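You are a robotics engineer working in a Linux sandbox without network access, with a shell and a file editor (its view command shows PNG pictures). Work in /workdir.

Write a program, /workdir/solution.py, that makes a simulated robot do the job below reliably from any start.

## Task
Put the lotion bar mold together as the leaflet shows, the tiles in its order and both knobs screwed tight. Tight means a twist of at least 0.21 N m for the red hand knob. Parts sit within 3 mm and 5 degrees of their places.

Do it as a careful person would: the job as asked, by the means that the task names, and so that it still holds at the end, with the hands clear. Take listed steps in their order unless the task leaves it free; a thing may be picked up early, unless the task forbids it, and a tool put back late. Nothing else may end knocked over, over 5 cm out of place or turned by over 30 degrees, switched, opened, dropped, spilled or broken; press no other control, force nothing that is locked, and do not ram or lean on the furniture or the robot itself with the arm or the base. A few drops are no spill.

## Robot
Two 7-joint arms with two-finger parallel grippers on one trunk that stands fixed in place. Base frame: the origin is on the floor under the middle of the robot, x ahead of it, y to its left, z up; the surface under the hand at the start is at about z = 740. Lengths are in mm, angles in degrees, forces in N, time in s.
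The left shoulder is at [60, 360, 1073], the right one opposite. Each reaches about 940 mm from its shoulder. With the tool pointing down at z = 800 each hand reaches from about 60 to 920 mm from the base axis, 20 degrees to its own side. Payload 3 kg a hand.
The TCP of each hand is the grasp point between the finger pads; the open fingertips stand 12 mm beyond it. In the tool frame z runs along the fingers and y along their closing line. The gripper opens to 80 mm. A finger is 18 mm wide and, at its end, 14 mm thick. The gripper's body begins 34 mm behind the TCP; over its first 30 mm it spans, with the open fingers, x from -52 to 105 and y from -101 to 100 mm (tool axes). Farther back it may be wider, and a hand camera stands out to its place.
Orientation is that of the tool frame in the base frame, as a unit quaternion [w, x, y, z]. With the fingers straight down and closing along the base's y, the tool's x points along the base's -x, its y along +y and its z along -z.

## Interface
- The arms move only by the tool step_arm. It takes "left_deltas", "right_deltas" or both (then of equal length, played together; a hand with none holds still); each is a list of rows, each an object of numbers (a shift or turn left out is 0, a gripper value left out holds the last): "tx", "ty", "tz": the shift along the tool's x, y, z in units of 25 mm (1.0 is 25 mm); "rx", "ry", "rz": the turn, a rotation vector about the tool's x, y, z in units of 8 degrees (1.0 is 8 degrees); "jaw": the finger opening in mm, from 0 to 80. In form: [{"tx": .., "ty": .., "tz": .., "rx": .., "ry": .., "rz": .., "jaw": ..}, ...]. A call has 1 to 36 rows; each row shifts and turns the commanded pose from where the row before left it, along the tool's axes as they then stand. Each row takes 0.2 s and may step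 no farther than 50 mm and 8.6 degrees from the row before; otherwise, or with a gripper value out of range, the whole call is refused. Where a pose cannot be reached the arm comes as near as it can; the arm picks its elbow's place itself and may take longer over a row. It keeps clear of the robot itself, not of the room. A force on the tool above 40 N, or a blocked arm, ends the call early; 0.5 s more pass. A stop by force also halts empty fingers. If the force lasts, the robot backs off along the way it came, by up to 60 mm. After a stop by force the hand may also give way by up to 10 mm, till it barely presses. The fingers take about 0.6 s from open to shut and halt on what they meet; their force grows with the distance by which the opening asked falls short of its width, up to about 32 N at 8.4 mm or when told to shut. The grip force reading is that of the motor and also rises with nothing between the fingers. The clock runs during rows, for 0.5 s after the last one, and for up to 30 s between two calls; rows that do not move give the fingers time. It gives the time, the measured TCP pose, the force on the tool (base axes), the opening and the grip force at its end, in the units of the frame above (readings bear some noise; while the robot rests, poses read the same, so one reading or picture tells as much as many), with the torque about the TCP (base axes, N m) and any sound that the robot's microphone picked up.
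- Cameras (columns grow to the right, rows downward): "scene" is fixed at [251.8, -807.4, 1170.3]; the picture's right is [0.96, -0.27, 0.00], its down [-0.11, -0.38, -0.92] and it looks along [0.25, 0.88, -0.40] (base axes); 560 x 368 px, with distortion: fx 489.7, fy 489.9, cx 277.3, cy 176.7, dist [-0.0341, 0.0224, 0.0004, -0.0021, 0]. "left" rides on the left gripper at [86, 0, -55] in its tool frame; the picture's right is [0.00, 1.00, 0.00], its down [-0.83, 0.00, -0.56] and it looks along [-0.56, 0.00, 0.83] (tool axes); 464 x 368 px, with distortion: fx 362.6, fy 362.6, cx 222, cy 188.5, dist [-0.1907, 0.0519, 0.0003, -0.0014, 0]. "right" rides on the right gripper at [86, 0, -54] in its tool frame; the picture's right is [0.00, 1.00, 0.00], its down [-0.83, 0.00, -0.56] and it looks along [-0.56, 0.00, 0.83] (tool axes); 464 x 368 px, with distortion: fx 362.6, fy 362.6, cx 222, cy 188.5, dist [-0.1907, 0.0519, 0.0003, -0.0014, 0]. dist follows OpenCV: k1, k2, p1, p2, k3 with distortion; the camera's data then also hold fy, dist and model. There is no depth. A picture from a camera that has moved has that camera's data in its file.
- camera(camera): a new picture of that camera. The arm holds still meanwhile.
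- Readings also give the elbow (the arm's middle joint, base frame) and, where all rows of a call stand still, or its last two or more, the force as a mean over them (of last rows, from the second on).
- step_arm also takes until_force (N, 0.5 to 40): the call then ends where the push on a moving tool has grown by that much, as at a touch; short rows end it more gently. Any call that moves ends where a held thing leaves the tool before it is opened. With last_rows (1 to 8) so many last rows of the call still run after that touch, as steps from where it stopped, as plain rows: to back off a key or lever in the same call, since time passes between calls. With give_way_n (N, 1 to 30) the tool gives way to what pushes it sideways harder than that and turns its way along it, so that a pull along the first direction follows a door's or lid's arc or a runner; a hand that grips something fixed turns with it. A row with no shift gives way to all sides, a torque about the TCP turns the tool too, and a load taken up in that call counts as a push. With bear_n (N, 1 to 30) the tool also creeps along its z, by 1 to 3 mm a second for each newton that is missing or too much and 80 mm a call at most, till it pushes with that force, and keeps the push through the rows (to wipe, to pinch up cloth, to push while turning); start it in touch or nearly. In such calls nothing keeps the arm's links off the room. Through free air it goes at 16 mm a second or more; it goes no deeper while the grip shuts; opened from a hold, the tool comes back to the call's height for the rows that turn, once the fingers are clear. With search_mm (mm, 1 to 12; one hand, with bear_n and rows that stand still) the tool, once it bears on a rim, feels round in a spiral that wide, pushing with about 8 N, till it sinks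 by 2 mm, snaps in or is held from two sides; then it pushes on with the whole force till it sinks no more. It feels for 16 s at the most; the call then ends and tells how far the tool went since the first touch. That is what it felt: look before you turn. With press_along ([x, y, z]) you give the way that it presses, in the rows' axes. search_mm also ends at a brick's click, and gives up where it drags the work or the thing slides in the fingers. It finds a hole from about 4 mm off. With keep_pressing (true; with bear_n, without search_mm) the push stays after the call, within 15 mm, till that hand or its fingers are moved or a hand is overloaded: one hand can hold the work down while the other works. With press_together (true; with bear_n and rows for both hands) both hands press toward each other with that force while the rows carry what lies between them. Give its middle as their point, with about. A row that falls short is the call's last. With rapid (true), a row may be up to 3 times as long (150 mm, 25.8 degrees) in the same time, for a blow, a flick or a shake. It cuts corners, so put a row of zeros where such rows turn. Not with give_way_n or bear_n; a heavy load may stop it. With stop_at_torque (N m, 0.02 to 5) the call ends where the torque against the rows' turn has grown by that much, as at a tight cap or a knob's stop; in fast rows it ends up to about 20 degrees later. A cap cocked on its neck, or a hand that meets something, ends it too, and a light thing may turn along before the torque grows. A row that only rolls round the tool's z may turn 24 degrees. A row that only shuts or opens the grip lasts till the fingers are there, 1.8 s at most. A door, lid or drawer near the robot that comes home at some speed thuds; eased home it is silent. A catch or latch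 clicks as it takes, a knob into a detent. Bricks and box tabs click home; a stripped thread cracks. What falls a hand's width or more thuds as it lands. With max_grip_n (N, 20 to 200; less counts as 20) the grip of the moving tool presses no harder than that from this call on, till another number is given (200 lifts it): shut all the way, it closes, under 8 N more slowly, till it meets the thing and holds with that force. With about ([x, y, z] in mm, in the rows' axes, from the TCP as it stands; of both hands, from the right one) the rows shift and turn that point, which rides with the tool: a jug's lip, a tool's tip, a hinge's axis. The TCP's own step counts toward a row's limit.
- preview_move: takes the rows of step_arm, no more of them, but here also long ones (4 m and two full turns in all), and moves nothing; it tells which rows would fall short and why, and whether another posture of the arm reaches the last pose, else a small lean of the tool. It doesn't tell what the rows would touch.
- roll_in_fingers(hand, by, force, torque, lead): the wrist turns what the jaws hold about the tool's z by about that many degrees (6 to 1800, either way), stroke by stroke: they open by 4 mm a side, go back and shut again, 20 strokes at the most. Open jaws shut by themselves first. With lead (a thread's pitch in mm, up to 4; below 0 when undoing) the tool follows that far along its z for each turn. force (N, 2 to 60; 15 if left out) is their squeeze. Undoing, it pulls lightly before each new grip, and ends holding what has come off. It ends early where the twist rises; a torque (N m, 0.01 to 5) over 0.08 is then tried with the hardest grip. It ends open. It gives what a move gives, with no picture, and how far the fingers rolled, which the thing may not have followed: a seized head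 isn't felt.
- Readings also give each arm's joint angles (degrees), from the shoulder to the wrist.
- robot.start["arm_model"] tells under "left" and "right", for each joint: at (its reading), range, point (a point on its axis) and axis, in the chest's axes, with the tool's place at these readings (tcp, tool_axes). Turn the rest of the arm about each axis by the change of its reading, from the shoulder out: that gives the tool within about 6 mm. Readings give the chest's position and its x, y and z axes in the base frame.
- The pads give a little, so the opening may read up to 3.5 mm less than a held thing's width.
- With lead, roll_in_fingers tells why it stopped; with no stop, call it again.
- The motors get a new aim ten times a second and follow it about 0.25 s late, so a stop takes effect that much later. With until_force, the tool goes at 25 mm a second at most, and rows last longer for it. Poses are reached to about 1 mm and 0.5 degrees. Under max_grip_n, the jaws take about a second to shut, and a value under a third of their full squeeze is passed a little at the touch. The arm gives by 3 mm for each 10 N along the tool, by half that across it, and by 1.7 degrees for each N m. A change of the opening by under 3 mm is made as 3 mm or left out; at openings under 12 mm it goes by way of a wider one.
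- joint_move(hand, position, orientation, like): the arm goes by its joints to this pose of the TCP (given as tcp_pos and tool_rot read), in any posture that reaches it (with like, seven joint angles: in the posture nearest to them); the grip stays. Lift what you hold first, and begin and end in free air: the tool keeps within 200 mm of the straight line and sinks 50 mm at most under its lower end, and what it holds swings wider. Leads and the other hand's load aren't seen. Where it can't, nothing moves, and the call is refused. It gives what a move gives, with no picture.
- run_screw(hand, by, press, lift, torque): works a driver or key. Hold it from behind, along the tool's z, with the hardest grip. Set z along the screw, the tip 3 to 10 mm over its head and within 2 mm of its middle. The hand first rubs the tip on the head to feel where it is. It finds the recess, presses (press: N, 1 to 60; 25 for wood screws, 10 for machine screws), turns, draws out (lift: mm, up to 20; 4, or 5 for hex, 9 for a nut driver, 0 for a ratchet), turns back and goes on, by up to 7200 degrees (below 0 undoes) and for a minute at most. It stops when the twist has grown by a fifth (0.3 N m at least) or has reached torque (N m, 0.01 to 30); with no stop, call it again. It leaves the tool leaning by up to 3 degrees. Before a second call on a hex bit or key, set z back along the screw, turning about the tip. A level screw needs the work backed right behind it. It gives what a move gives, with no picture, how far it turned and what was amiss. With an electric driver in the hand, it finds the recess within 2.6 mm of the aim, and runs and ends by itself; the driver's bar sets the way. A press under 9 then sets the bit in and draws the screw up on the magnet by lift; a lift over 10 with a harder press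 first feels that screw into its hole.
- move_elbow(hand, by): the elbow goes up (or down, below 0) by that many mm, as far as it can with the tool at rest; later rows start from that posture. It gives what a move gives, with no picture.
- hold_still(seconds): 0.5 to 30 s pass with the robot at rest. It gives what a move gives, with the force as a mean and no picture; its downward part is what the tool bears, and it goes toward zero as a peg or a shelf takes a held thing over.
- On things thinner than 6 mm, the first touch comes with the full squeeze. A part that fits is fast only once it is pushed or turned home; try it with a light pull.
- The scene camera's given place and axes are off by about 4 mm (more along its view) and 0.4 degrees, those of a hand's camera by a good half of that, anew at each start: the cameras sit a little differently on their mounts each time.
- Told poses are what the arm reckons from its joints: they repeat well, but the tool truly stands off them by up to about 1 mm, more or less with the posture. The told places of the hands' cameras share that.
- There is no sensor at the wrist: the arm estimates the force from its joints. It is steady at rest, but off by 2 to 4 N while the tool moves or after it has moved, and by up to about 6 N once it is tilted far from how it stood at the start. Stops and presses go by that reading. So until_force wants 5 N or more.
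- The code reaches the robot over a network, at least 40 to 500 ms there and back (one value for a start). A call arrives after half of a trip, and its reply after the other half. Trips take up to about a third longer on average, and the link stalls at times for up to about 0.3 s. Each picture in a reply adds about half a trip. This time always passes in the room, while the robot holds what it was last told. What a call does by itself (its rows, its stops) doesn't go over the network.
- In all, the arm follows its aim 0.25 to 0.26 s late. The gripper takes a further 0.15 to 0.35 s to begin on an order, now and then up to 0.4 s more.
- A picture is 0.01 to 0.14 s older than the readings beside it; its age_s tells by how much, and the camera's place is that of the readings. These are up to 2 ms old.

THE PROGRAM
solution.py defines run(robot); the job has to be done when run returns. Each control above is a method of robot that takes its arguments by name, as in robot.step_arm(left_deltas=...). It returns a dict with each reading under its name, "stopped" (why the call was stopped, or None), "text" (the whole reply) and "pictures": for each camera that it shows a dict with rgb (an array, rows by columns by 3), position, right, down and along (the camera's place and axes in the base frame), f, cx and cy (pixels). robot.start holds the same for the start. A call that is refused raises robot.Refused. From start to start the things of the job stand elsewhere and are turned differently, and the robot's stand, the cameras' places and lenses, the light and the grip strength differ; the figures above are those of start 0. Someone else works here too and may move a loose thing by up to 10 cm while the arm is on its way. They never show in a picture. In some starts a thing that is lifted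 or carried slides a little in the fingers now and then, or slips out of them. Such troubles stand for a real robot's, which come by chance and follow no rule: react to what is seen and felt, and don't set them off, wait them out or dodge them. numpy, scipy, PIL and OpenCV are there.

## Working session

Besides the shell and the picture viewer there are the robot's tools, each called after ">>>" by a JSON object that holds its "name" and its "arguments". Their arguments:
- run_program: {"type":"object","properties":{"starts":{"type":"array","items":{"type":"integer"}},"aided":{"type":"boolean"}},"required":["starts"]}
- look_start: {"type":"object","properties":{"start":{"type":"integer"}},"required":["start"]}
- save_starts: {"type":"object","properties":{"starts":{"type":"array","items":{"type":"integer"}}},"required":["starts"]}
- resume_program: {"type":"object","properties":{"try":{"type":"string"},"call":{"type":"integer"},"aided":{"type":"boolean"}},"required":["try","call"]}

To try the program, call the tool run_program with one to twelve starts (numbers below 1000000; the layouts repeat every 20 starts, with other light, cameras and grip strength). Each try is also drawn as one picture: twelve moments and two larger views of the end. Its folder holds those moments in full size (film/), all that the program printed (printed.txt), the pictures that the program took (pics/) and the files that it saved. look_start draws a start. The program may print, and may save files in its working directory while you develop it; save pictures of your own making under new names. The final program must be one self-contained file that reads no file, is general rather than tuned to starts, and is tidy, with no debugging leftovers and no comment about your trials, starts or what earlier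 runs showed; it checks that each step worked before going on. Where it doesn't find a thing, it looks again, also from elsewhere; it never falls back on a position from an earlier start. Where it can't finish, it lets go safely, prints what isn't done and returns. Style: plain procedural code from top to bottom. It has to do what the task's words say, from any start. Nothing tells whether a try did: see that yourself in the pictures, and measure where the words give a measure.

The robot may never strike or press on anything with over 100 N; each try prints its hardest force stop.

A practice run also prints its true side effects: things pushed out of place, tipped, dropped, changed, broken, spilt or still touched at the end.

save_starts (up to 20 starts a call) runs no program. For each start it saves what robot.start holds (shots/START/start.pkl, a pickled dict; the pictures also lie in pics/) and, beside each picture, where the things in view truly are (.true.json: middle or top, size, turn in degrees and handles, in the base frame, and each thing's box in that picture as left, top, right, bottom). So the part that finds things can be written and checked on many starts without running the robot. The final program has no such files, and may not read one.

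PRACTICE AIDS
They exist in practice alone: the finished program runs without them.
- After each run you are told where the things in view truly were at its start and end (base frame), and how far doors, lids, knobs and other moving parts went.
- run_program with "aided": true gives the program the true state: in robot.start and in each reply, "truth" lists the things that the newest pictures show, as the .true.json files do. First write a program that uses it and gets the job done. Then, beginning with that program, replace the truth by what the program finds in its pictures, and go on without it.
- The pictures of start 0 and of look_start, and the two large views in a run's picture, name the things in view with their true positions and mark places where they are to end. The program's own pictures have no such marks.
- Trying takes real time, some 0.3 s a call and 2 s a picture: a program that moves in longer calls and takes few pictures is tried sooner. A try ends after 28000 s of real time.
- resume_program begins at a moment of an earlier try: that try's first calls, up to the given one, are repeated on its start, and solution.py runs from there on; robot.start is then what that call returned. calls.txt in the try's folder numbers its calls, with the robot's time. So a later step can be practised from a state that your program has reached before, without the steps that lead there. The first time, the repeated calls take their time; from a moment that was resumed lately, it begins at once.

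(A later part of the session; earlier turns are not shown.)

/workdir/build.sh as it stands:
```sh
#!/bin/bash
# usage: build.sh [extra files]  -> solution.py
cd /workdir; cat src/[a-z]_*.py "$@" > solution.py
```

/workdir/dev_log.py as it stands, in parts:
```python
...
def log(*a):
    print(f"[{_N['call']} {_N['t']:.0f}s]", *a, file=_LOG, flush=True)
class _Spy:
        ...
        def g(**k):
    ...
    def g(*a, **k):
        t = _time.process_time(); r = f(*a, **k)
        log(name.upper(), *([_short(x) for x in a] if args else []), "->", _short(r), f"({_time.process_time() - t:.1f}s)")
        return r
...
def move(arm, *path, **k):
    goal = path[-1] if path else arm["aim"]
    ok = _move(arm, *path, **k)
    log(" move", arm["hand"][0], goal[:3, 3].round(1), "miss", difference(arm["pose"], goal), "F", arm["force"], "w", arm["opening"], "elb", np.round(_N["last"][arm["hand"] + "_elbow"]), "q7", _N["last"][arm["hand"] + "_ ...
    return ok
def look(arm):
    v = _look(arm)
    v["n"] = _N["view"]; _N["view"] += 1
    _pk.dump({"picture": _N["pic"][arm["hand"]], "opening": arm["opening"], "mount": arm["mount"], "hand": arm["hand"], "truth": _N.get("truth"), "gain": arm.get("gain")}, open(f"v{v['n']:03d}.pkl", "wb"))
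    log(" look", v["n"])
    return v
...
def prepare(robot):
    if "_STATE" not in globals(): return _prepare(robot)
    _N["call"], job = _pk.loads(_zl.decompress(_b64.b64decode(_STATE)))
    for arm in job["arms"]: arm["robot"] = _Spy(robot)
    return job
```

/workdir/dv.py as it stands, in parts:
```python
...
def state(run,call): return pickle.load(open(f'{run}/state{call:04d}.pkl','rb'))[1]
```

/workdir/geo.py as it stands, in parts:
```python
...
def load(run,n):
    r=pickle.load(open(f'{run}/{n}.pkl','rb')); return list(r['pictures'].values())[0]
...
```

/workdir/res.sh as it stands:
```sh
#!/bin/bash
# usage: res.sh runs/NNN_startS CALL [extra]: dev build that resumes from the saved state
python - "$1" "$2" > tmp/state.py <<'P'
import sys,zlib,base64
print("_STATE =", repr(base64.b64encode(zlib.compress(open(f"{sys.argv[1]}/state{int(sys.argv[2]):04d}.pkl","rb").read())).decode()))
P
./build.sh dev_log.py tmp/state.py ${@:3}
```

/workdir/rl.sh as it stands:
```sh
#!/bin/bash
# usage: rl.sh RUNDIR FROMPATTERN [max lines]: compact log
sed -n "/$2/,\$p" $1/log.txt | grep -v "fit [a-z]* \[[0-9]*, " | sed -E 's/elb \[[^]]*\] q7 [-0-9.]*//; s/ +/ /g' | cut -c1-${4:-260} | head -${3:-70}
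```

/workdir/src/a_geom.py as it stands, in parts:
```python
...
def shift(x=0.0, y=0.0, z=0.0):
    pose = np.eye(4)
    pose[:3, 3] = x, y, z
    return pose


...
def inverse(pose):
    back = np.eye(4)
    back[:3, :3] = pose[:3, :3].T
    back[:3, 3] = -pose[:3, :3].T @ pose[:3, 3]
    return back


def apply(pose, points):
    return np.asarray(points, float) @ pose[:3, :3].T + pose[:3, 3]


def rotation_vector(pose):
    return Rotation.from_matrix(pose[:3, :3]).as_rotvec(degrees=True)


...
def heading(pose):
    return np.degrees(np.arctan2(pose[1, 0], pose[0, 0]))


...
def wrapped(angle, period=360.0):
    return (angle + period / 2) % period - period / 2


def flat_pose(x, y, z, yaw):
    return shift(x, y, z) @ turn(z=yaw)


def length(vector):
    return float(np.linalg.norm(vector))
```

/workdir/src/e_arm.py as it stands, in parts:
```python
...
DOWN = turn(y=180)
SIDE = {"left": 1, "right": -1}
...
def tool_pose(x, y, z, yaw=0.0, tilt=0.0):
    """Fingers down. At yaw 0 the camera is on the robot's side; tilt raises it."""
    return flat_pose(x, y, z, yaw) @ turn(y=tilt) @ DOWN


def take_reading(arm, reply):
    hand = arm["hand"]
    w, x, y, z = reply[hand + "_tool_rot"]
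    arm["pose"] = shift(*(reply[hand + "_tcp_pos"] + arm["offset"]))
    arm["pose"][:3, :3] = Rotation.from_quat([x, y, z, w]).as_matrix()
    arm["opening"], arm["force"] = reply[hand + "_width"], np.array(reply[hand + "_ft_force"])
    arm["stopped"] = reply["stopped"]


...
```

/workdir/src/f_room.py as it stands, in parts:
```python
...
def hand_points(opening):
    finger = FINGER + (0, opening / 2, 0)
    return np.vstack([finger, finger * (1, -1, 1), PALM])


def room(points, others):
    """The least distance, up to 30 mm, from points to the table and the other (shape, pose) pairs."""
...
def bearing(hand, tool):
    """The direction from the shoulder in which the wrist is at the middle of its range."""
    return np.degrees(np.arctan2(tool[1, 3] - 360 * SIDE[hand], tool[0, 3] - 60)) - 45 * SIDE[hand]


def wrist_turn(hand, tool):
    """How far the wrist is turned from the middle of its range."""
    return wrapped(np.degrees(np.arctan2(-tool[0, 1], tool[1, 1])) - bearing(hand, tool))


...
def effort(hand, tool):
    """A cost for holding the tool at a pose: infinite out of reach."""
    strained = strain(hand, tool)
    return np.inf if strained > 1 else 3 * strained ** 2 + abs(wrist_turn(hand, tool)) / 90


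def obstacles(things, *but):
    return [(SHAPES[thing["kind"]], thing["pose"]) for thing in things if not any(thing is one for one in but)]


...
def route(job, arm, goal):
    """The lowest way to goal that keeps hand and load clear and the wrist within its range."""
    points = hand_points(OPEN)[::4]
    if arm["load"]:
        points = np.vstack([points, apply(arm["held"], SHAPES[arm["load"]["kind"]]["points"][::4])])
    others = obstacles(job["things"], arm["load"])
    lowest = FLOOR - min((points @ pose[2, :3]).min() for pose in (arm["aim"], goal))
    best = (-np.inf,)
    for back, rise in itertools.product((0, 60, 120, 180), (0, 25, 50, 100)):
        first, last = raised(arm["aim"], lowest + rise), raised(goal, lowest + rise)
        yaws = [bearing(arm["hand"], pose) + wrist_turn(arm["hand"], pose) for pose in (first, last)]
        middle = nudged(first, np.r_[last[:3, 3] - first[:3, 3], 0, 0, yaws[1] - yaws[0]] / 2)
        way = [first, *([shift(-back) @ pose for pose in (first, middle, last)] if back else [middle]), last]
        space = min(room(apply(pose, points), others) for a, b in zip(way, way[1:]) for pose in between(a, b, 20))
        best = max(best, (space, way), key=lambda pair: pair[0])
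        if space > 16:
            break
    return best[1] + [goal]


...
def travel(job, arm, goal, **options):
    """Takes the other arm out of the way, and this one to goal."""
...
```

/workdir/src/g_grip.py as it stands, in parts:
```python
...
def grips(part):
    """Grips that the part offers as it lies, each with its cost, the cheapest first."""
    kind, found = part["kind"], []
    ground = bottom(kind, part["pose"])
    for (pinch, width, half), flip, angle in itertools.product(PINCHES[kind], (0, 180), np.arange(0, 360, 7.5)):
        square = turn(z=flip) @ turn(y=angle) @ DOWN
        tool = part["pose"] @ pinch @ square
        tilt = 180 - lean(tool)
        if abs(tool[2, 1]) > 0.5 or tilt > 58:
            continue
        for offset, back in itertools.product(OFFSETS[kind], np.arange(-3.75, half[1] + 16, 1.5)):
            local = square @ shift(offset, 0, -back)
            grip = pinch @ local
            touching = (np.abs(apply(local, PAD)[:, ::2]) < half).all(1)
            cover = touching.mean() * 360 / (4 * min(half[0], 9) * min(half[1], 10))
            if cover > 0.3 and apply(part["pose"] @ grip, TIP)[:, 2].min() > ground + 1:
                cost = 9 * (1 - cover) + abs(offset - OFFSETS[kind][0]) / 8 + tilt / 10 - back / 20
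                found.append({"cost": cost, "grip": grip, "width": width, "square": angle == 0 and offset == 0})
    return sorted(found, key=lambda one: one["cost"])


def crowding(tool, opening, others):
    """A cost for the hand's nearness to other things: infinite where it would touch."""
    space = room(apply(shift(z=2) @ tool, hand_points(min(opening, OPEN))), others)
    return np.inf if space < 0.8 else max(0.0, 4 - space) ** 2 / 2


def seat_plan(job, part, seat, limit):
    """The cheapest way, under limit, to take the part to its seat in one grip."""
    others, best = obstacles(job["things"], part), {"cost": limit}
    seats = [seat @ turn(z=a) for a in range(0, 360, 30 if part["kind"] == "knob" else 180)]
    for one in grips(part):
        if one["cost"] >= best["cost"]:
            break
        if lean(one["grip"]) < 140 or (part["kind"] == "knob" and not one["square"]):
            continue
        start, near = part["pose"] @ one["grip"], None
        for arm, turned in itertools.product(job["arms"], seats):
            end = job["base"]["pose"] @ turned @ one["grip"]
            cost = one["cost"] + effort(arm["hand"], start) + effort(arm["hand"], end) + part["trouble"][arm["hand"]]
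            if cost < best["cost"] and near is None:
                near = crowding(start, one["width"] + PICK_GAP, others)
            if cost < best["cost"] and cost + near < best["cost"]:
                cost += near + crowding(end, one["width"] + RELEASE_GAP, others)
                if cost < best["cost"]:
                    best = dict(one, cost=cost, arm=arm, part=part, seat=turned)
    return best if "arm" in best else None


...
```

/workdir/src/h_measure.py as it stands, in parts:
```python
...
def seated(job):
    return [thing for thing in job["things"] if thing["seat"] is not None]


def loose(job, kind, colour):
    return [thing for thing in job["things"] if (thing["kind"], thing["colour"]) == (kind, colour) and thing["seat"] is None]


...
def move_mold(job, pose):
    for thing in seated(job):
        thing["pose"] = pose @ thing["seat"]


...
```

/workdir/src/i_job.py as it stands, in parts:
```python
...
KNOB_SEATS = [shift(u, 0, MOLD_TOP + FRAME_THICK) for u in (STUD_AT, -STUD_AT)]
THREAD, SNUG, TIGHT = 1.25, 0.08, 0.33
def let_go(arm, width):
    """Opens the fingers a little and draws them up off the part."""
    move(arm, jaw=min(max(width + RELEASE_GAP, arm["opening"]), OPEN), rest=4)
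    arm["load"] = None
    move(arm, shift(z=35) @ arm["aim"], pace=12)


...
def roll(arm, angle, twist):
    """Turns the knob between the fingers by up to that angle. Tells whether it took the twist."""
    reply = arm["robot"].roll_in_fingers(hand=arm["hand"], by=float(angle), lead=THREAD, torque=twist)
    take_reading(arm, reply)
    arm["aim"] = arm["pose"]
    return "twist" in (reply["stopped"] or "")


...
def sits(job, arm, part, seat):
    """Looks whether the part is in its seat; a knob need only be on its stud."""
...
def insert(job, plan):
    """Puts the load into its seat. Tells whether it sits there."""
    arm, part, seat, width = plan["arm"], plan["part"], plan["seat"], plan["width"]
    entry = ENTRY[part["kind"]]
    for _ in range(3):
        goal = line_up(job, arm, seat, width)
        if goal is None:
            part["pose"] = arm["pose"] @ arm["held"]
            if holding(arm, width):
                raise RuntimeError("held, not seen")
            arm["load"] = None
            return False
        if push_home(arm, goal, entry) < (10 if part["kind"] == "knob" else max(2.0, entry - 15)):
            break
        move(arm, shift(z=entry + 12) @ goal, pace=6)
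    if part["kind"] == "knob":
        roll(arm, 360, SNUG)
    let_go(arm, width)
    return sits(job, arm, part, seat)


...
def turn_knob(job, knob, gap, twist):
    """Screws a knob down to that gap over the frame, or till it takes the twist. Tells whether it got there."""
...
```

```bash
cd /workdir && grep -E "^\[(263|270|273|275|276|278) " runs/015_start5/log.txt | grep move | sed -E 's/miss.*elb/elb/' ; python - <<'E'
from dv import *
st=pickle.load(open('shots/0/start.pkl','rb'))
for h in ('left','right'): print(h,[j['range'] for j in st['arm_model'][h]['joints']] if 'joints' in st['arm_model'][h] else st['arm_model'][h])
job=state('runs/015_start5',277)
part=loose(job,'knob','red')[0]; seat=KNOB_SEATS[1]
print(seat_plan(job,part,seat,25))
others=obstacles(job['things'],part)
for one in [g for g in grips(part) if g['square']][:3]:
    start=part['pose']@one['grip']; end=job['base']['pose']@seat@one['grip']
    print(one['cost'],effort('left',start),effort('left',end),crowding(start,43,others),crowding(end,38,others))
    for t in job['things']:
        if t is not part:
            r=room(apply(shift(z=2)@start,hand_points(43)),obstacles([t]))
            if r<4: print(t['kind'],r)
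E
```

```text
[263 476s]  move l [369.7 267.7 835.9] elb [  68.  226. 1371.] q7 -78.5 {'jaw': 80.0} 
[270 488s]  move l [514.1 -70.4 858.2] elb [ 126.  104. 1265.] q7 -71.9 {} 
[273 492s]  move l [514.5 -71.1 830.2] elb [ 131.   99. 1256.] q7 -72.4 {'pace': 3, 'until_force': 8, 'rest': 0} NOT
[275 518s]  move l [513.3 -71.8 837.6] elb [ 311.  285. 1268.] q7 -200.5 {'jaw': 48.5, 'rest': 4} 
[276 520s]  move l [513.3 -71.8 872.7] elb [ 298.  292. 1286.] q7 -202.2 {'pace': 12} 
[278 524s]  move l [413.6 210.6 837.4] elb [ 372.  454. 1092.] q7 -208.7 {'jaw': 80.0} NOT
left {'at': [19.92, 6.63, 4.63, 118.43, -0.64, 55.04, 24.95], 'range': [[-164.0, 164.0], [-99.0, 99.0], [-164.0, 164.0], [6.0, 174.0], [-164.0, 164.0], [-33.0, 179.0], [-209.0, 119.0]], 'point': [[60.0, 360.0, 0.0], [60.0, 360.0, 0.0], [94.3, 347.6, 313.9], [168.8, 313.5, 304.4], [497.4, 162.1, 151.5], [497.4, 162.1, 151.5], [577.1, 125.1, 44.3]], 'axis': [[0.0, 0.0, -1.0], [0.3407, 0.9402, 0.0], [-0.1086, 0.0394, -0.9933], [0.4149, 0.9098, -0.0093], [-0.7427, 0.3446, 0.5742], [0.4208, 0.9072, -0.0002], [0.0013, -0.0004, 1.0]], 'slides': [False, False, False, False, False, False, False], 'tcp': [577.0, 125.1, -55.7], 'tool_axes': [[-1.0, -0.0012, 0.0013], [-0.0012, 1.0, 0.0004], [-0.0013, 0.0004, -1.0]]}
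right {'at': [6.02, -21.82, 4.97, 147.72, 2.27, 54.03, 9.29], 'range': [[-164.0, 164.0], [-99.0, 99.0], [-164.0, 164.0], [6.0, 174.0], [-164.0, 164.0], [-33.0, 179.0], [-209.0, 119.0]], 'point': [[60.0, -360.0, 0.0], [60.0, -360.0, 0.0], [-56.8, -372.3, 293.4], [18.3, -357.2, 323.9], [372.3, -295.9, 165.2], [372.3, -295.9, 165.2], [459.2, -281.7, 58.3]], 'axis': [[0.0, 0.0, 1.0], [-0.105, 0.9945, 0.0], [-0.3697, -0.039, 0.9283], [-0.1845, 0.9823, -0.0322], [0.7989, 0.1308, -0.587], [-0.1617, 0.9868, -0.0002], [0.0004, -0.0001, -1.0]], 'slides': [False, False, False, False, False, False, False], 'tcp': [459.2, -281.7, -41.7], 'tool_axes': [[-1.0, -0.0003, -0.0004], [-0.0003, 1.0, -0.0001], [0.0004, -0.0001, -1.0]]}
{'cost': np.float64(9.155330234787938), 'grip': array([[ 0.5 ,  0.87, -0.  ,  0.  ],
       [ 0.87, -0.5 , -0.  ,  0.  ],
       [-0.  ,  0.  , -1.  , 23.25],
       [ 0.  ,  0.  ,  0.  ,  1.  ]]), 'width': 32, 'square': True, 'arm': {'hand': 'left', 'offset': array([ 0.54,  0.12, -0.6 ]), 'mount': array([[ -0.  ,  -0.83,  -0.56,  85.13],
       [  1.  ,  -0.  ,   0.  ,   0.11],
       [ -0.  ,  -0.56,   0.83, -54.53],
       [  0.  ,   0.  ,   0.  ,   1.  ]]), 'gain': array([1.21, 1.14, 1.05], dtype=float32), 'load': None, 'held': array([[-0.5 ,  0.87, -0.  , -0.25],
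       [ 0.87,  0.5 ,  0.  ,  0.01],
       [ 0.  , -0.  , -1.  , 15.65],
       [ 0.  ,  0.  ,  0.  ,  1.  ]]), 'pose': array([[  0.02,  -1.  ,   0.01, 513.04],
       [ -1.  ,  -0.02,   0.01, -71.78],
       [ -0.01,  -0.01,  -1.  , 873.1 ],
       [  0.  ,   0.  ,   0.  ,   1.  ]]), 'opening': 48.5, 'force': array([ 2.4,  0. , -1. ]), 'stopped': None, 'aim': array([[  0.02,  -1.  ,   0.01, 513.19],
       [ -1.  ,  -0.02,   0.01, -71.78],
       [ -0.01,  -0.01,  -1.  , 872.88],
       [  0.  ,   0.  ,   0.  ,   1.  ]])}, 'part': {'kind': 'knob', 'pose': array([[  0.47,  -0.88,   0.  , 414.18],
       [  0.88,   0.47,   0.  , 210.23],
       [  0.  ,   0.  ,   1.  , 750.22],
       [  0.  ,   0.  ,   0.  ,   1.  ]]), 'colour': 'red', 'seat': None, 'inspected': True, 'trouble': {'left': 0.0, 'right': 0.5}}, 'seat': array([[  -0.87,   -0.5 ,    0.  , -133.  ],
       [   0.5 ,   -0.87,    0.  ,    0.  ],
       [   0.  ,    0.  ,    1.  ,   66.  ],
       [   0.  ,    0.  ,    0.  ,    1.  ]])}
1.3200000000000007 2.7864879322043326 0.25871661623892456 inf 0.0
base 3.828185995385007
frame -3.709253470493195
wall -2.7252187202973914
end -3.7753670030780597
1.3200000000000007 0.554312737213571 inf inf 0.0
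base 3.828185995384966
frame -3.709253470493195
wall -2.7252187202973914
end -3.7753670030780597
1.3200000000000007 inf 0.07461779900058489 inf 0.0
base -0.6191630797633478
frame -3.615780631239886
```

```bash
cd /workdir && python - <<'E'
from dv import *
job=state('runs/015_start5',277)
part=loose(job,'knob','red')[0]; seat=KNOB_SEATS[1]
others=obstacles(job['things'],part)
for one in [g for g in grips(part) if g['square']][:24]:
    start=part['pose']@one['grip']
    print(round(one['cost'],1),round(heading(start@DOWN)),one['grip'][2,3],round(effort('left',start),1),round(crowding(start,43,others),1),[(t['kind'],round(room(apply(shift(z=2)@start,hand_points(43)),obstacles([t])),1)) for t in job['things'] if t is not part and room(apply(shift(z=2)@start,hand_points(43)),obstacles([t]))<4])
E
```

```text
1.3 62 15.75 2.8 inf [('base', np.float64(3.8)), ('frame', np.float64(-3.7)), ('wall', np.float64(-2.7)), ('end', np.float64(-3.8))]
1.3 -118 15.75 0.6 inf [('base', np.float64(3.8)), ('frame', np.float64(-3.7)), ('wall', np.float64(-2.7)), ('end', np.float64(-3.8))]
1.3 92 15.75 inf inf [('base', np.float64(-0.6)), ('frame', np.float64(-3.6))]
1.3 -88 15.75 0.2 inf [('base', np.float64(-0.6)), ('frame', np.float64(-3.6))]
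1.3 122 15.75 inf inf [('frame', np.float64(-0.3))]
1.3 -58 15.75 0.1 inf [('frame', np.float64(-1.6))]
1.3 152 15.75 3.6 inf [('base', np.float64(0.5)), ('frame', np.float64(-0.5))]
1.3 -28 15.75 0.4 inf [('frame', np.float64(-1.6))]
1.3 -178 15.75 1.6 inf [('base', np.float64(-0.7)), ('frame', np.float64(-0.6))]
1.3 2 15.75 0.8 inf [('frame', np.float64(0.5))]
1.3 -148 15.75 0.9 inf [('frame', np.float64(-3.8)), ('wall', np.float64(-3.4)), ('end', np.float64(-2.1)), ('divider', np.float64(1.3))]
1.3 32 15.75 1.2 inf [('frame', np.float64(-3.8)), ('wall', np.float64(-3.4)), ('end', np.float64(-2.1)), ('divider', np.float64(1.3))]
1.4 62 17.25 2.8 inf [('base', np.float64(3.8)), ('frame', np.float64(-3.0)), ('wall', np.float64(-2.7)), ('end', np.float64(-3.8))]
1.4 -118 17.25 0.6 inf [('base', np.float64(3.8)), ('frame', np.float64(-3.0)), ('wall', np.float64(-2.7)), ('end', np.float64(-3.8))]
1.4 92 17.25 inf inf [('base', np.float64(-0.6)), ('frame', np.float64(-3.0))]
1.4 -88 17.25 0.2 inf [('base', np.float64(-0.6)), ('frame', np.float64(-3.0))]
1.4 122 17.25 inf 4.0 [('frame', np.float64(1.2))]
1.4 -58 17.25 0.1 inf [('frame', np.float64(-3.1))]
1.4 152 17.25 3.6 inf [('base', np.float64(0.5)), ('frame', np.float64(1.0))]
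1.4 -28 17.25 0.4 inf [('frame', np.float64(-2.0))]
1.4 -178 17.25 1.6 inf [('base', np.float64(-0.7)), ('frame', np.float64(0.9))]
1.4 2 17.25 0.8 inf [('frame', np.float64(0.5))]
1.4 -148 17.25 0.9 inf [('frame', np.float64(-2.8)), ('wall', np.float64(-3.4)), ('end', np.float64(-2.1)), ('divider', np.float64(1.3))]
1.4 32 17.25 1.2 inf [('frame', np.float64(-3.1)), ('wall', np.float64(-3.4)), ('end', np.float64(-2.1)), ('divider', np.float64(1.3))]
```

```bash
cd /workdir && cat > ed.py <<'E'
def sub(f,a,b,n=1):
    f=F(f); s=open(f).read(); assert s.count(a)>=1,(f,a); open(f,'w').write(s.replace(a,b) if n==0 else s.replace(a,b,n))
def cut(f,start,end,new):
    f=F(f); s=open(f).read(); i=s.index(start); j=s.index(end,i) if end else len(s); open(f,'w').write(s[:i]+new+s[j:])
def F(f):
    import glob
    return glob.glob(f'/workdir/src/{f}_*.py')[0] if len(f)==1 else f
E
python - <<'E'
from ed import *
sub('e','''    arm["stopped"] = reply["stopped"]''','''    arm["wrist"], arm["stopped"] = SIDE[hand] * (reply[hand + "_joint angles"][6] + 45), reply["stopped"]''')
sub('f','''def wrist_turn(hand, tool):
    """How far the wrist is turned from the middle of its range."""
    return wrapped(np.degrees(np.arctan2(-tool[0, 1], tool[1, 1])) - bearing(hand, tool))''','''def wrist_turn(hand, tool, about=0.0):
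    """How far the wrist is turned from the middle of its range."""
    return about + wrapped(np.degrees(np.arctan2(-tool[0, 1], tool[1, 1])) - bearing(hand, tool) - about)''')
sub('f','''        yaws = [bearing(arm["hand"], pose) + wrist_turn(arm["hand"], pose) for pose in (first, last)]''',
'''        yaws = [bearing(arm["hand"], pose) + wrist_turn(arm["hand"], pose, about)
                for pose, about in ((first, arm["wrist"]), (last, 0))]''')
sub('g',', "square": angle == 0 and offset == 0}','}')
sub('g',''' or (part["kind"] == "knob" and not one["square"])''','')
sub('i','''    if part["kind"] == "knob":
        roll(arm, 360, SNUG)
''','')
sub('dev_log.py','''    for arm in job["arms"]: arm["robot"] = _Spy(robot)''','''    for arm in job["arms"]: arm["robot"] = _Spy(robot); arm.setdefault("wrist", 0.0)''')
E
./res.sh runs/014_start5 253
```

```text
(no output)
```

>>> {"name": "resume_program", "arguments": {"try": "014_start5", "call": 253}}

```text
start 5: the program ran to its end; ended at 1108 s after 104 calls; force stops 0; side effects: none; picture: runs/016_start5/film.png
truly, at the start (base frame, mm): mold base middle [510.0, 61.0, 790.0], turned -88.0 degrees; honeycomb tile middle [480.0, 282.0, 756.0], turned -11.0 degrees; flower tile middle [615.0, 468.0, 746.0], turned 99.0 degrees; leaf tile middle [635.0, 262.0, 756.0], turned 180.0 degrees; star tile middle [483.0, 452.0, 746.0], turned -139.0 degrees; stripe tile middle [380.0, 346.0, 756.0], turned 70.0 degrees; long mold wall middle [372.0, 58.0, 772.0], turned -88.0 degrees; long mold wall middle [418.0, 59.0, 772.0], turned -88.0 degrees; mold end middle [627.0, -180.0, 769.0], turned 2.0 degrees; mold divider middle [584.0, -182.0, 769.0], turned 2.0 degrees; mold divider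 middle [541.0, -183.0, 769.0], turned 2.0 degrees; mold divider middle [498.0, -184.0, 769.0], turned 2.0 degrees; mold divider middle [455.0, -185.0, 769.0], turned 2.0 degrees; mold end middle [412.0, -186.0, 769.0], turned 2.0 degrees; clamp frame middle [624.0, 65.0, 766.0], turned -88.0 degrees; red hand knob middle [414.0, 210.0, 760.0], turned -88.0 degrees
truly, at the end (base frame, mm): mold base middle [507.0, 62.0, 790.0], turned -88.0 degrees; honeycomb tile middle [504.0, 142.0, 776.0], turned -88.0 degrees; flower tile middle [506.0, 102.0, 776.0], turned 92.0 degrees; leaf tile middle [507.0, 62.0, 776.0], turned 92.0 degrees; star tile middle [508.0, 22.0, 776.0], turned 92.0 degrees; stripe tile middle [510.0, -18.0, 776.0], turned 92.0 degrees; long mold wall middle [475.0, 61.0, 786.0], turned -88.0 degrees; long mold wall middle [539.0, 63.0, 786.0], turned -88.0 degrees; mold end middle [503.0, 163.0, 789.0], turned 92.0 degrees; mold divider middle [508.0, 42.0, 789.0], turned 92.0 degrees; mold divider middle [506.0, 82.0, 789.0], turned -88.0 degrees; mold divider middle [509.0, 2.0, 789.0], turned -88.0 degrees; mold divider middle [504.0, 122.0, 789.0], turned 92.0 degrees; mold end middle [510.0, -40.0, 789.0], turned -88.0 degrees; clamp frame middle [508.0, 62.0, 812.0], turned -88.0 degrees; red hand knob middle [502.0, 195.0, 826.0], turned -111.0 degrees
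```

```bash
cd /workdir && ./rl.sh runs/016_start5 MOUNT 400 230 | grep -E "MOUNT|REPLY|MISFIT|PUSH|CHOOSE|TURN_KNOB|NOT"
```

```text
[253 0s] MOUNT knob red
[262 472s] CHOOSE -> PLAN red knob <[369.4 268.1 750.5] h61.6 l0.0> left cost 1.4 grip <[ 0.3 0.6 17.2] h60.0 l172.5> w32 tilt None seat <[133. 0. 66.] h120.0 l0.0> (0.6s)
[273 493s] move l [513.9 -70. 832.1] miss [0.29 0.05 8.26 0.07 0.07 0.02] F [1. 0.4 1. ] w 31.3 {'pace': 3, 'until_force': 8, 'rest': 0} NOT
[273 493s] PUSH_HOME left <[513.9 -70. 834.1] h91.5 l172.6> 13 -> 6.26 (0.0s)
[276 496s] MISFIT left red knob <[514.3 -71.3 823.7] h31.6 l0.2> <[133. 0. 66.] h120.0 l0.0> -> <[-0.2 -0.6 5.9] h0.0 l0.1> (0.7s)
[276 496s] MOUNT knob red
[276 496s] CHOOSE -> PLAN red knob <[414.1 210. 750. ] h2.1 l0.0> left cost 1.8 grip <[-0.8 0.4 18.7] h150.0 l172.5> w32 tilt None seat <[-133. 0. 66.] h60.0 l0.0> (0.5s)
[287 515s] move l [505.9 196.4 834.2] miss [ 0.05 -0.62 7.49 -0.3 -0.37 0.02] F [2.4 0.7 1. ] w 31.3 {'pace': 3, 'until_force': 8, 'rest': 0} NOT
[287 515s] PUSH_HOME left <[505.9 196.4 836.2] h121.7 l172.6> 13 -> 5.49 (0.0s)
[290 518s] MISFIT left red knob <[506.2 195. 824. ] h-27.4 l0.3> <[-133. 0. 66.] h60.0 l0.0> -> <[ 0.6 -0.1 6.8] h1.0 l0.4> (1.0s)
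[290 518s] MOUNT tighten
[293 526s] MISFIT right red knob <[514.1 -70.3 824.7] h-88.2 l0.5> <[133. 0. 66.] h0.0 l0.0> -> <[-0.3 -0.2 7. ] h0.2 l0.3> (1.0s)
[295 596s] REPLY roll_in_fingers {'hand': 'right', 'by': 900.0, 'lead': 1.25, 'torque': 0.08} | fingers rolled: 900.0 / strokes: 6
[299 604s] MISFIT right red knob <[512.9 -71. 822.3] h-87.9 l0.5> <[133. 0. 66.] h0.0 l0.0> -> <[ 0.1 -0.4 4.5] h0.7 l0.3> (1.0s)
[301 673s] REPLY roll_in_fingers {'hand': 'right', 'by': 900.0, 'lead': 1.25, 'torque': 0.08} | fingers rolled: 900.0 / strokes: 6
[305 682s] MISFIT right red knob <[512. -71.8 819.5] h-87.3 l0.4> <[133. 0. 66.] h0.0 l0.0> -> <[ 0.5 -0.5 1.8] h1.5 l0.2> (1.0s)
[307 708s] REPLY roll_in_fingers {'hand': 'right', 'by': 225.11497979457272, 'lead': 1.25, 'torque': 0.08} | fingers rolled: 225.0 / strokes: 3
[311 713s] MISFIT right red knob <[511.6 -71.9 818.5] h-71.4 l0.3> <[133. 0. 66.] h0.0 l0.0> -> <[ 0.6 -0.4 1.3] h17.5 l0.1> (0.9s)
[311 713s] TURN_KNOB red knob <[511.6 -71.9 818.5] h-71.4 l0.3> 1 0.08 -> True (4.2s)
[314 720s] MISFIT left red knob <[506.4 194.6 824.1] h-87.7 l0.3> <[-133. 0. 66.] h0.0 l0.0> -> <[0.5 0.5 6.5] h1.2 l0.2> (0.9s)
[316 788s] REPLY roll_in_fingers {'hand': 'left', 'by': 900.0, 'lead': 1.25, 'torque': 0.08} | fingers rolled: 441.0 / strokes: 8
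[320 795s] MISFIT left red knob <[506.1 194.3 822.5] h-105.3 l0.0> <[-133. 0. 66.] h0.0 l0.0> -> <[0.4 0.3 5. ] h-16.4 l0.1> (1.1s)
[322 868s] REPLY roll_in_fingers {'hand': 'left', 'by': 900.0, 'lead': 1.25, 'torque': 0.08} | fingers rolled: 900.0 / strokes: 7
[326 877s] MISFIT left red knob <[505. 194.7 819.9] h-103.6 l0.0> <[-133. 0. 66.] h0.0 l0.0> -> <[0.1 0. 2.4] h-14.8 l0.2> (1.1s)
[328 945s] REPLY roll_in_fingers {'hand': 'left', 'by': 900.0, 'lead': 1.25, 'torque': 0.08} | fingers rolled: 731.0 / strokes: 8
[332 954s] MISFIT left red knob <[503.2 195.4 817.7] h-112.0 l0.4> <[-133. 0. 66.] h0.0 l0.0> -> <[-0.3 -0.2 0.3] h-23.6 l0.2> (1.1s)
[334 974s] REPLY roll_in_fingers {'hand': 'left', 'by': 900.0, 'lead': 1.25, 'torque': 0.08} the twist at the wrist rose to the torque asked for | fingers rolled: 38.0 / strokes: 2
[338 978s] MISFIT left red knob <[503. 195.6 817.6] h-103.8 l0.1> <[-133. 0. 66.] h0.0 l0.0> -> <[-0.2 -0.4 0.2] h-15.3 l0.2> (1.1s)
[338 978s] TURN_KNOB red knob <[503. 195.6 817.6] h-103.8 l0.1> -4 0.08 -> True (5.7s)
[341 985s] MISFIT right red knob <[511.7 -71.5 818.7] h-71.1 l0.3> <[133. 0. 66.] h0.0 l0.0> -> <[ 0.7 -0.4 1.3] h17.2 l0.1> (1.1s)
[343 1015s] REPLY roll_in_fingers {'hand': 'right', 'by': 900.0, 'lead': 1.25, 'torque': 0.33} the twist at the wrist rose to the torque asked for | fingers rolled: 184.0 / strokes: 4
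[347 1020s] MISFIT right red knob <[512. -71.8 818.4] h-82.0 l0.4> <[133. 0. 66.] h0.0 l0.0> -> <[ 0.7 -0.3 0.9] h6.3 l0.2> (1.0s)
[347 1020s] TURN_KNOB red knob <[512. -71.8 818.4] h-82.0 l0.4> -4 0.33 -> True (2.2s)
[350 1027s] MISFIT left red knob <[503. 195.3 817.8] h-104.1 l0.1> <[-133. 0. 66.] h0.0 l0.0> -> <[-0.5 -0.3 0.5] h-15.8 l0.2> (1.1s)
[352 1097s] REPLY roll_in_fingers {'hand': 'left', 'by': 900.0, 'lead': 1.25, 'torque': 0.33} the twist at the wrist rose to the torque asked for | fingers rolled: 227.0 / strokes: 8
[356 1104s] MISFIT left red knob <[502.3 195.5 817.5] h-82.3 l0.1> <[-133. 0. 66.] h0.0 l0.0> -> <[-0.3 -0.5 0.2] h6.0 l0.1> (1.0s)
[356 1104s] TURN_KNOB red knob <[502.3 195.5 817.5] h-82.3 l0.1> -4 0.33 -> True (2.3s)
```

View /workdir/runs/016_start5/film.png

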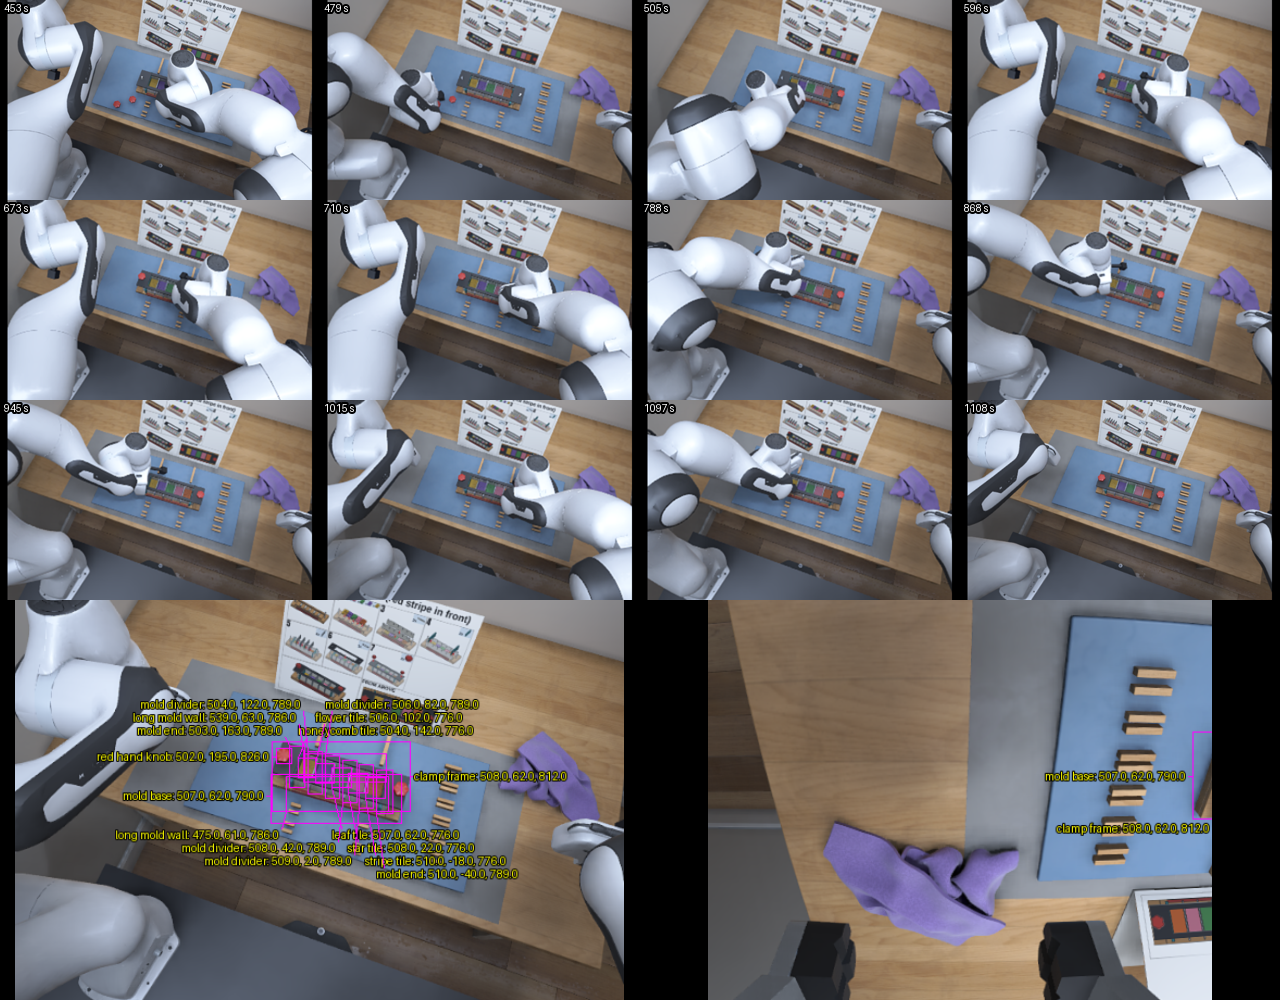

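```bash
cd /workdir && cat > x_torque.py <<'E'
def probe_torque(job):
    for knob in [t for t in seated(job) if t["kind"] == "knob"]:
        seat = min(KNOB_SEATS, key=lambda one: length(one[:3, 3] - knob["seat"][:3, 3]))
        tools = [tool_pose(*apply(knob["pose"], (0, 0, 16)), yaw) for yaw in range(0, 360, 15)]
        arm, tool = min(itertools.product(job["arms"], tools), key=lambda pair: effort(pair[0]["hand"], pair[1]))
        travel(job, arm, shift(z=35) @ tool, jaw=48)
        sits(job, arm, knob, seat)
        tool[:3, 3] = apply(knob["pose"], (0, 0, 16))
        move(arm, tool, pace=6, until_force=10)
        move(arm, jaw=0, rest=6)
        out = []
        for i in range(14):
            r = arm["robot"].step_arm(**{arm["hand"] + "_deltas": [{"rz": 0.25 if i else 0}, {}, {}, {}]})
            take_reading(arm, r); arm["aim"] = arm["pose"]
            out.append((round(float(rotation_vector(inverse(tool) @ arm["pose"])[2]), 1), r[arm["hand"] + "_moment"][2]))
        log("TORQUE", arm["hand"], out)
        let_go(arm, 40)
        sits(job, arm, knob, seat)
def run(robot):
    job = prepare(robot)
    for arm in job["arms"]:
        take_reading(arm, robot.start); arm["aim"] = arm["pose"]
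    probe_torque(job)
E
tail -3 runs/016_start5/calls.txt; cp runs/016_start5/state0290.pkl runs/016_start5/state0357.pkl; python - <<'E'
from dv import *
c,job=pickle.load(open('runs/016_start5/state0357.pkl','rb'))
move_mold(job,flat_pose(507.3,62,job['base']['pose'][2,3],-88))
pickle.dump((357,job),open('runs/016_start5/state0357.pkl','wb'))
E
./res.sh runs/016_start5 357 x_torque.py
```

```text
355 1104.2 s step_arm
356 1104.4 s camera
357 1107.9 s step_arm
```

>>> {"name": "resume_program", "arguments": {"try": "016_start5", "call": 357}}

```text
start 5: the program ran to its end; ended at 1180 s after 43 calls; force stops 0; side effects: none; picture: runs/017_start5/film.png
truly, at the start (base frame, mm): mold base middle [510.0, 61.0, 790.0], turned -88.0 degrees; honeycomb tile middle [480.0, 282.0, 756.0], turned -11.0 degrees; flower tile middle [615.0, 468.0, 746.0], turned 99.0 degrees; leaf tile middle [635.0, 262.0, 756.0], turned 180.0 degrees; star tile middle [483.0, 452.0, 746.0], turned -139.0 degrees; stripe tile middle [380.0, 346.0, 756.0], turned 70.0 degrees; long mold wall middle [372.0, 58.0, 772.0], turned -88.0 degrees; long mold wall middle [418.0, 59.0, 772.0], turned -88.0 degrees; mold end middle [627.0, -180.0, 769.0], turned 2.0 degrees; mold divider middle [584.0, -182.0, 769.0], turned 2.0 degrees; mold divider middle [541.0, -183.0, 769.0], turned 2.0 degrees; mold divider middle [498.0, -184.0, 769.0], turned 2.0 degrees; mold divider middle [455.0, -185.0, 769.0], turned 2.0 degrees; mold end middle [412.0, -186.0, 769.0], turned 2.0 degrees; clamp frame middle [624.0, 65.0, 766.0], turned -88.0 degrees; red hand knob middle [414.0, 210.0, 760.0], turned -88.0 degrees
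truly, at the end (base frame, mm): mold base middle [507.0, 61.0, 790.0], turned -88.0 degrees; honeycomb tile middle [504.0, 141.0, 776.0], turned -88.0 degrees; flower tile middle [506.0, 101.0, 776.0], turned 92.0 degrees; leaf tile middle [507.0, 62.0, 776.0], turned 92.0 degrees; star tile middle [509.0, 22.0, 776.0], turned 92.0 degrees; stripe tile middle [510.0, -18.0, 776.0], turned 92.0 degrees; long mold wall middle [475.0, 61.0, 786.0], turned -88.0 degrees; long mold wall middle [539.0, 63.0, 786.0], turned -88.0 degrees; mold end middle [503.0, 163.0, 789.0], turned 92.0 degrees; mold divider middle [508.0, 41.0, 789.0], turned 92.0 degrees; mold divider middle [506.0, 81.0, 789.0], turned -88.0 degrees; mold divider middle [509.0, 2.0, 789.0], turned -88.0 degrees; mold divider middle [504.0, 122.0, 789.0], turned 92.0 degrees; mold end middle [511.0, -40.0, 789.0], turned -88.0 degrees; clamp frame middle [508.0, 62.0, 812.0], turned -88.0 degrees; red hand knob middle [502.0, 194.0, 826.0], turned -114.0 degrees
```

```bash
cd /workdir && grep -E "TORQUE|MISFIT" runs/017_start5/log.txt | cut -c1-400
```

```text
[359 1111s] MISFIT  right red knob <[511.8 -71.6 818.6] h-81.6 l0.3> <[133.   0.  66.] h0.0 l0.0> -> <[ 0.7 -0.4  0.7] h6.4 l0.3> (1.1s)
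[375 1138s] TORQUE right [(-0.1, 0.1), (1.6, 0.34), (3.6, 0.18), (5.4, 0.35), (7.8, 0.23), (9.5, 0.06), (11.8, 0.1), (13.7, 0.12), (15.7, 0.17), (17.6, 0.26), (19.5, 0.2), (21.8, 0.14), (23.6, 0.31), (25.5, 0.22)]
[378 1142s] MISFIT  right red knob <[512.1 -71.4 818.1] h-85.7 l0.2> <[133.   0.  66.] h0.0 l0.0> -> <[ 0.5 -0.3  0.5] h2.6 l0.2> (1.1s)
[381 1149s] MISFIT  left red knob <[502.4 195.3 817.4] h-81.9 l0.1> <[-133.    0.   66.] h0.0 l0.0> -> <[-0.3 -0.4  0.4] h6.3 l0.1> (0.9s)
[397 1176s] TORQUE left [(0.3, 0.23), (2.0, 0.36), (3.8, 0.33), (5.8, 0.29), (7.8, 0.28), (9.8, 0.44), (11.8, 0.2), (13.5, 0.28), (15.7, 0.34), (17.7, 0.57), (19.7, 0.46), (21.8, 0.36), (23.7, 0.3), (26.0, 0.44)]
[400 1179s] MISFIT  left red knob <[502.5 195.7 817.5] h-84.8 l0.1> <[-133.    0.   66.] h0.0 l0.0> -> <[-0.5 -0.2  0.9] h3.2 l0.0> (1.0s)
```

```bash
cd /workdir && python - <<'E'
s=open('x_torque.py').read()
i=s.index('        move(arm, jaw=0, rest=6)'); j=s.index('        let_go(arm, 40)')
s=s[:i]+'''        def sweep(name, rz, n, still):
            out = []
            for i in range(n):
                r = arm["robot"].step_arm(**{arm["hand"] + "_deltas": [{"rz": rz}] + [{}] * still})
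                take_reading(arm, r); arm["aim"] = arm["pose"]
                out.append(r[arm["hand"] + "_moment"][2])
            log("TORQUE", arm["hand"], name, np.mean(out[2:]).round(3), np.std(out[2:]).round(3), out, arm["opening"], r[arm["hand"] + "_grip_force"])
        def holds(name):
            log("TORQUE hold", name, [arm["robot"].hold_still(seconds=2)[arm["hand"] + "_moment"][2] for _ in range(5)])
        sweep("open", 0.25, 16, 0); holds("open")
        move(arm, jaw=0, rest=6)
        sweep("shut", 0.25, 20, 0); holds("shut")
        move(arm, jaw=44, rest=6); holds("opened")
        look(arm)
        move(arm, jaw=0, rest=6)
        sweep("back", -0.125, 24, 0); holds("back")
'''+s[j:]
open('x_torque.py','w').write(s)
E
./res.sh runs/016_start5 357 x_torque.py
```

```text
(no output)
```

>>> {"name": "resume_program", "arguments": {"try": "016_start5", "call": 357}}

```text
start 5: the program ran to its end; ended at 1366 s after 181 calls; force stops 0; side effects: none; picture: runs/018_start5/film.png
truly, at the start (base frame, mm): mold base middle [510.0, 61.0, 790.0], turned -88.0 degrees; honeycomb tile middle [480.0, 282.0, 756.0], turned -11.0 degrees; flower tile middle [615.0, 468.0, 746.0], turned 99.0 degrees; leaf tile middle [635.0, 262.0, 756.0], turned 180.0 degrees; star tile middle [483.0, 452.0, 746.0], turned -139.0 degrees; stripe tile middle [380.0, 346.0, 756.0], turned 70.0 degrees; long mold wall middle [372.0, 58.0, 772.0], turned -88.0 degrees; long mold wall middle [418.0, 59.0, 772.0], turned -88.0 degrees; mold end middle [627.0, -180.0, 769.0], turned 2.0 degrees; mold divider middle [584.0, -182.0, 769.0], turned 2.0 degrees; mold divider middle [541.0, -183.0, 769.0], turned 2.0 degrees; mold divider middle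 [498.0, -184.0, 769.0], turned 2.0 degrees; mold divider middle [455.0, -185.0, 769.0], turned 2.0 degrees; mold end middle [412.0, -186.0, 769.0], turned 2.0 degrees; clamp frame middle [624.0, 65.0, 766.0], turned -88.0 degrees; red hand knob middle [414.0, 210.0, 760.0], turned -88.0 degrees
truly, at the end (base frame, mm): mold base middle [506.0, 62.0, 790.0], turned -88.0 degrees; honeycomb tile middle [503.0, 142.0, 776.0], turned -87.0 degrees; flower tile middle [505.0, 102.0, 776.0], turned 92.0 degrees; leaf tile middle [506.0, 62.0, 776.0], turned 92.0 degrees; star tile middle [508.0, 22.0, 776.0], turned 92.0 degrees; stripe tile middle [510.0, -18.0, 776.0], turned 92.0 degrees; long mold wall middle [474.0, 61.0, 786.0], turned -87.0 degrees; long mold wall middle [538.0, 63.0, 786.0], turned -88.0 degrees; mold end middle [502.0, 164.0, 789.0], turned 92.0 degrees; mold divider middle [507.0, 42.0, 789.0], turned 92.0 degrees; mold divider middle [505.0, 82.0, 789.0], turned -88.0 degrees; mold divider middle [509.0, 2.0, 789.0], turned -88.0 degrees; mold divider middle [503.0, 122.0, 789.0], turned 92.0 degrees; mold end middle [511.0, -40.0, 789.0], turned -87.0 degrees; clamp frame middle [507.0, 62.0, 812.0], turned -87.0 degrees; red hand knob middle [501.0, 195.0, 826.0], turned -98.0 degrees
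```

```bash
cd /workdir && grep -E "TORQUE|MISFIT" runs/018_start5/log.txt | cut -c1-400
```

```text
[359 1111s] MISFIT  right red knob <[511.5 -71.8 818.6] h-81.8 l0.3> <[133.   0.  66.] h0.0 l0.0> -> <[ 0.8 -0.4  0.7] h6.3 l0.3> (1.0s)
[376 1129s] TORQUE right open 0.059 0.091 [0.01, 0.03, -0.05, 0.07, -0.02, 0.13, -0.09, 0.0, -0.03, 0.11, -0.03, 0.19, 0.14, 0.1, 0.11, 0.2] 49.0 0.0
[381 1143s] TORQUE hold open [0.19, 0.19, 0.19, 0.2, 0.21]
[402 1164s] TORQUE right shut 0.28 0.092 [0.29, 0.3, 0.23, 0.42, 0.34, 0.28, 0.29, 0.19, 0.2, 0.36, 0.34, 0.44, 0.28, 0.12, 0.25, 0.17, 0.14, 0.4, 0.33, 0.26] 31.3 28.2
[407 1177s] TORQUE hold shut [0.02, -0.03, -0.02, 0.02, 0.03]
[413 1193s] TORQUE hold opened [0.04, 0.04, 0.04, 0.04, 0.04]
[439 1218s] TORQUE right back -0.175 0.068 [-0.1, -0.08, -0.18, -0.18, -0.22, -0.21, -0.19, -0.2, -0.31, -0.22, -0.22, -0.18, -0.25, -0.2, -0.21, -0.13, -0.01, -0.18, -0.06, -0.08, -0.12, -0.24, -0.17, -0.08] 30.6 26.1
[444 1231s] TORQUE hold back [0.2, 0.23, 0.11, 0.28, 0.23]
[447 1235s] MISFIT  right red knob <[511.8 -71.2 818.3] h-74.9 l0.2> <[133.   0.  66.] h0.0 l0.0> -> <[ 0.4 -0.7  0.8] h13.3 l0.2> (1.1s)
[450 1242s] MISFIT  left red knob <[501.9 195.3 817.6] h-82.2 l0.1> <[-133.    0.   66.] h0.0 l0.0> -> <[-0.4 -0.5  0.5] h5.9 l0.1> (1.0s)
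[467 1260s] TORQUE left open 0.148 0.113 [-0.03, 0.19, 0.29, 0.42, 0.19, 0.17, 0.07, 0.02, 0.09, 0.18, 0.12, 0.03, 0.01, 0.11, 0.09, 0.28] 47.8 0.1
[472 1274s] TORQUE hold open [0.29, 0.29, 0.28, 0.28, 0.26]
[493 1294s] TORQUE left shut 0.393 0.142 [0.34, 0.35, 0.34, 0.49, 0.56, 0.52, 0.61, 0.44, 0.5, 0.53, 0.4, 0.39, 0.19, 0.33, 0.08, 0.14, 0.32, 0.37, 0.35, 0.51] 30.8 27.5
[498 1308s] TORQUE hold shut [0.24, 0.19, 0.28, 0.33, 0.11]
[504 1324s] TORQUE hold opened [0.14, 0.15, 0.14, 0.15, 0.14]
[530 1349s] TORQUE left back -0.255 0.099 [-0.08, -0.25, -0.31, -0.31, -0.46, -0.45, -0.35, -0.26, -0.31, -0.24, -0.28, -0.31, -0.33, -0.28, -0.16, -0.31, -0.18, -0.21, -0.15, -0.07, -0.21, -0.15, -0.19, -0.09] 30.8 27.9
[535 1362s] TORQUE hold back [-0.04, 0.02, -0.06, 0.0, -0.02]
[538 1366s] MISFIT  left red knob <[501.4 195.5 817.6] h-67.9 l0.2> <[-133.    0.   66.] h0.0 l0.0> -> <[-0.5  0.2  1.3] h19.8 l0.2> (0.9s)
```

```bash
cd /workdir && cat > x_torque.py <<'E'
def run(robot):
    job = prepare(robot)
    for arm in job["arms"]:
        take_reading(arm, robot.start); arm["aim"] = arm["pose"]
    for index, knob in enumerate([t for t in seated(job) if t["kind"] == "knob"]):
        seat = min(KNOB_SEATS, key=lambda one: length(one[:3, 3] - knob["seat"][:3, 3]))
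        def over():
            tools = [tool_pose(*apply(knob["pose"], (0, 0, 16)), yaw) for yaw in range(0, 360, 15)]
            arm, tool = min(itertools.product(job["arms"], tools), key=lambda pair: effort(pair[0]["hand"], pair[1]))
            travel(job, arm, shift(z=35) @ tool, jaw=48)
            sits(job, arm, knob, seat)
            return arm, tool
        def rows(arm, *rs, **k):
            r = arm["robot"].step_arm(**{arm["hand"] + "_deltas": list(rs)}, **k)
            take_reading(arm, r); arm["aim"] = arm["pose"]
            return r
        arm, tool = over()
        if index == 0:
            for name, z, rz, n in [("slow", 16, 0.25, 20)] * 3 + [("fast", 16, 2.9, 4)] * 3 + [("low", 11, 1, 8)] * 2 + [("high", 19, 1, 8)] * 2 + [("roll", 16, 0, 0)] * 2:
                tool[:3, 3] = apply(knob["pose"], (0, 0, z))
                move(arm, tool, pace=6, until_force=10)
                if n:
                    move(arm, jaw=0, rest=6)
                    r = rows(arm, *[{"rz": rz}] * n)
                else:
                    r = arm["robot"].roll_in_fingers(hand=arm["hand"], by=90, lead=THREAD, torque=2, force=60); take_reading(arm, r); arm["aim"] = arm["pose"]
                info = (arm["opening"], r[arm["hand"] + "_grip_force"])
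                let_go(arm, 40)
                arm, tool = over()
                log("TORQUE", name, info, round(heading(inverse(seat) @ knob["seat"]), 1), heading(job["base"]["pose"]).round(2))
        tool[:3, 3] = apply(knob["pose"], (0, 0, 16))
        move(arm, tool, pace=6, until_force=10)
        pairs = []
        for i in range(30):
            a = rows(arm, {"rz": 0.5}, {"rz": 0.5})[arm["hand"] + "_moment"][2]
            rows(arm, {"jaw": 0})
            b = rows(arm, {"rz": 0.5}, {"rz": 0.5})[arm["hand"] + "_moment"][2]
            rows(arm, {"jaw": 42}); move(arm, tool)
            pairs.append((a, b))
        pairs = np.array(pairs)
        log("TORQUE pairs", arm["hand"], pairs.mean(0).round(3), np.diff(pairs).mean().round(3), (np.diff(pairs).std() / 30 ** 0.5).round(3), np.diff(pairs).ravel())
        let_go(arm, 40)
        over()
        log("TORQUE end", round(heading(inverse(seat) @ knob["seat"]), 1))
E
./res.sh runs/016_start5 357 x_torque.py
```

```text
(no output)
```

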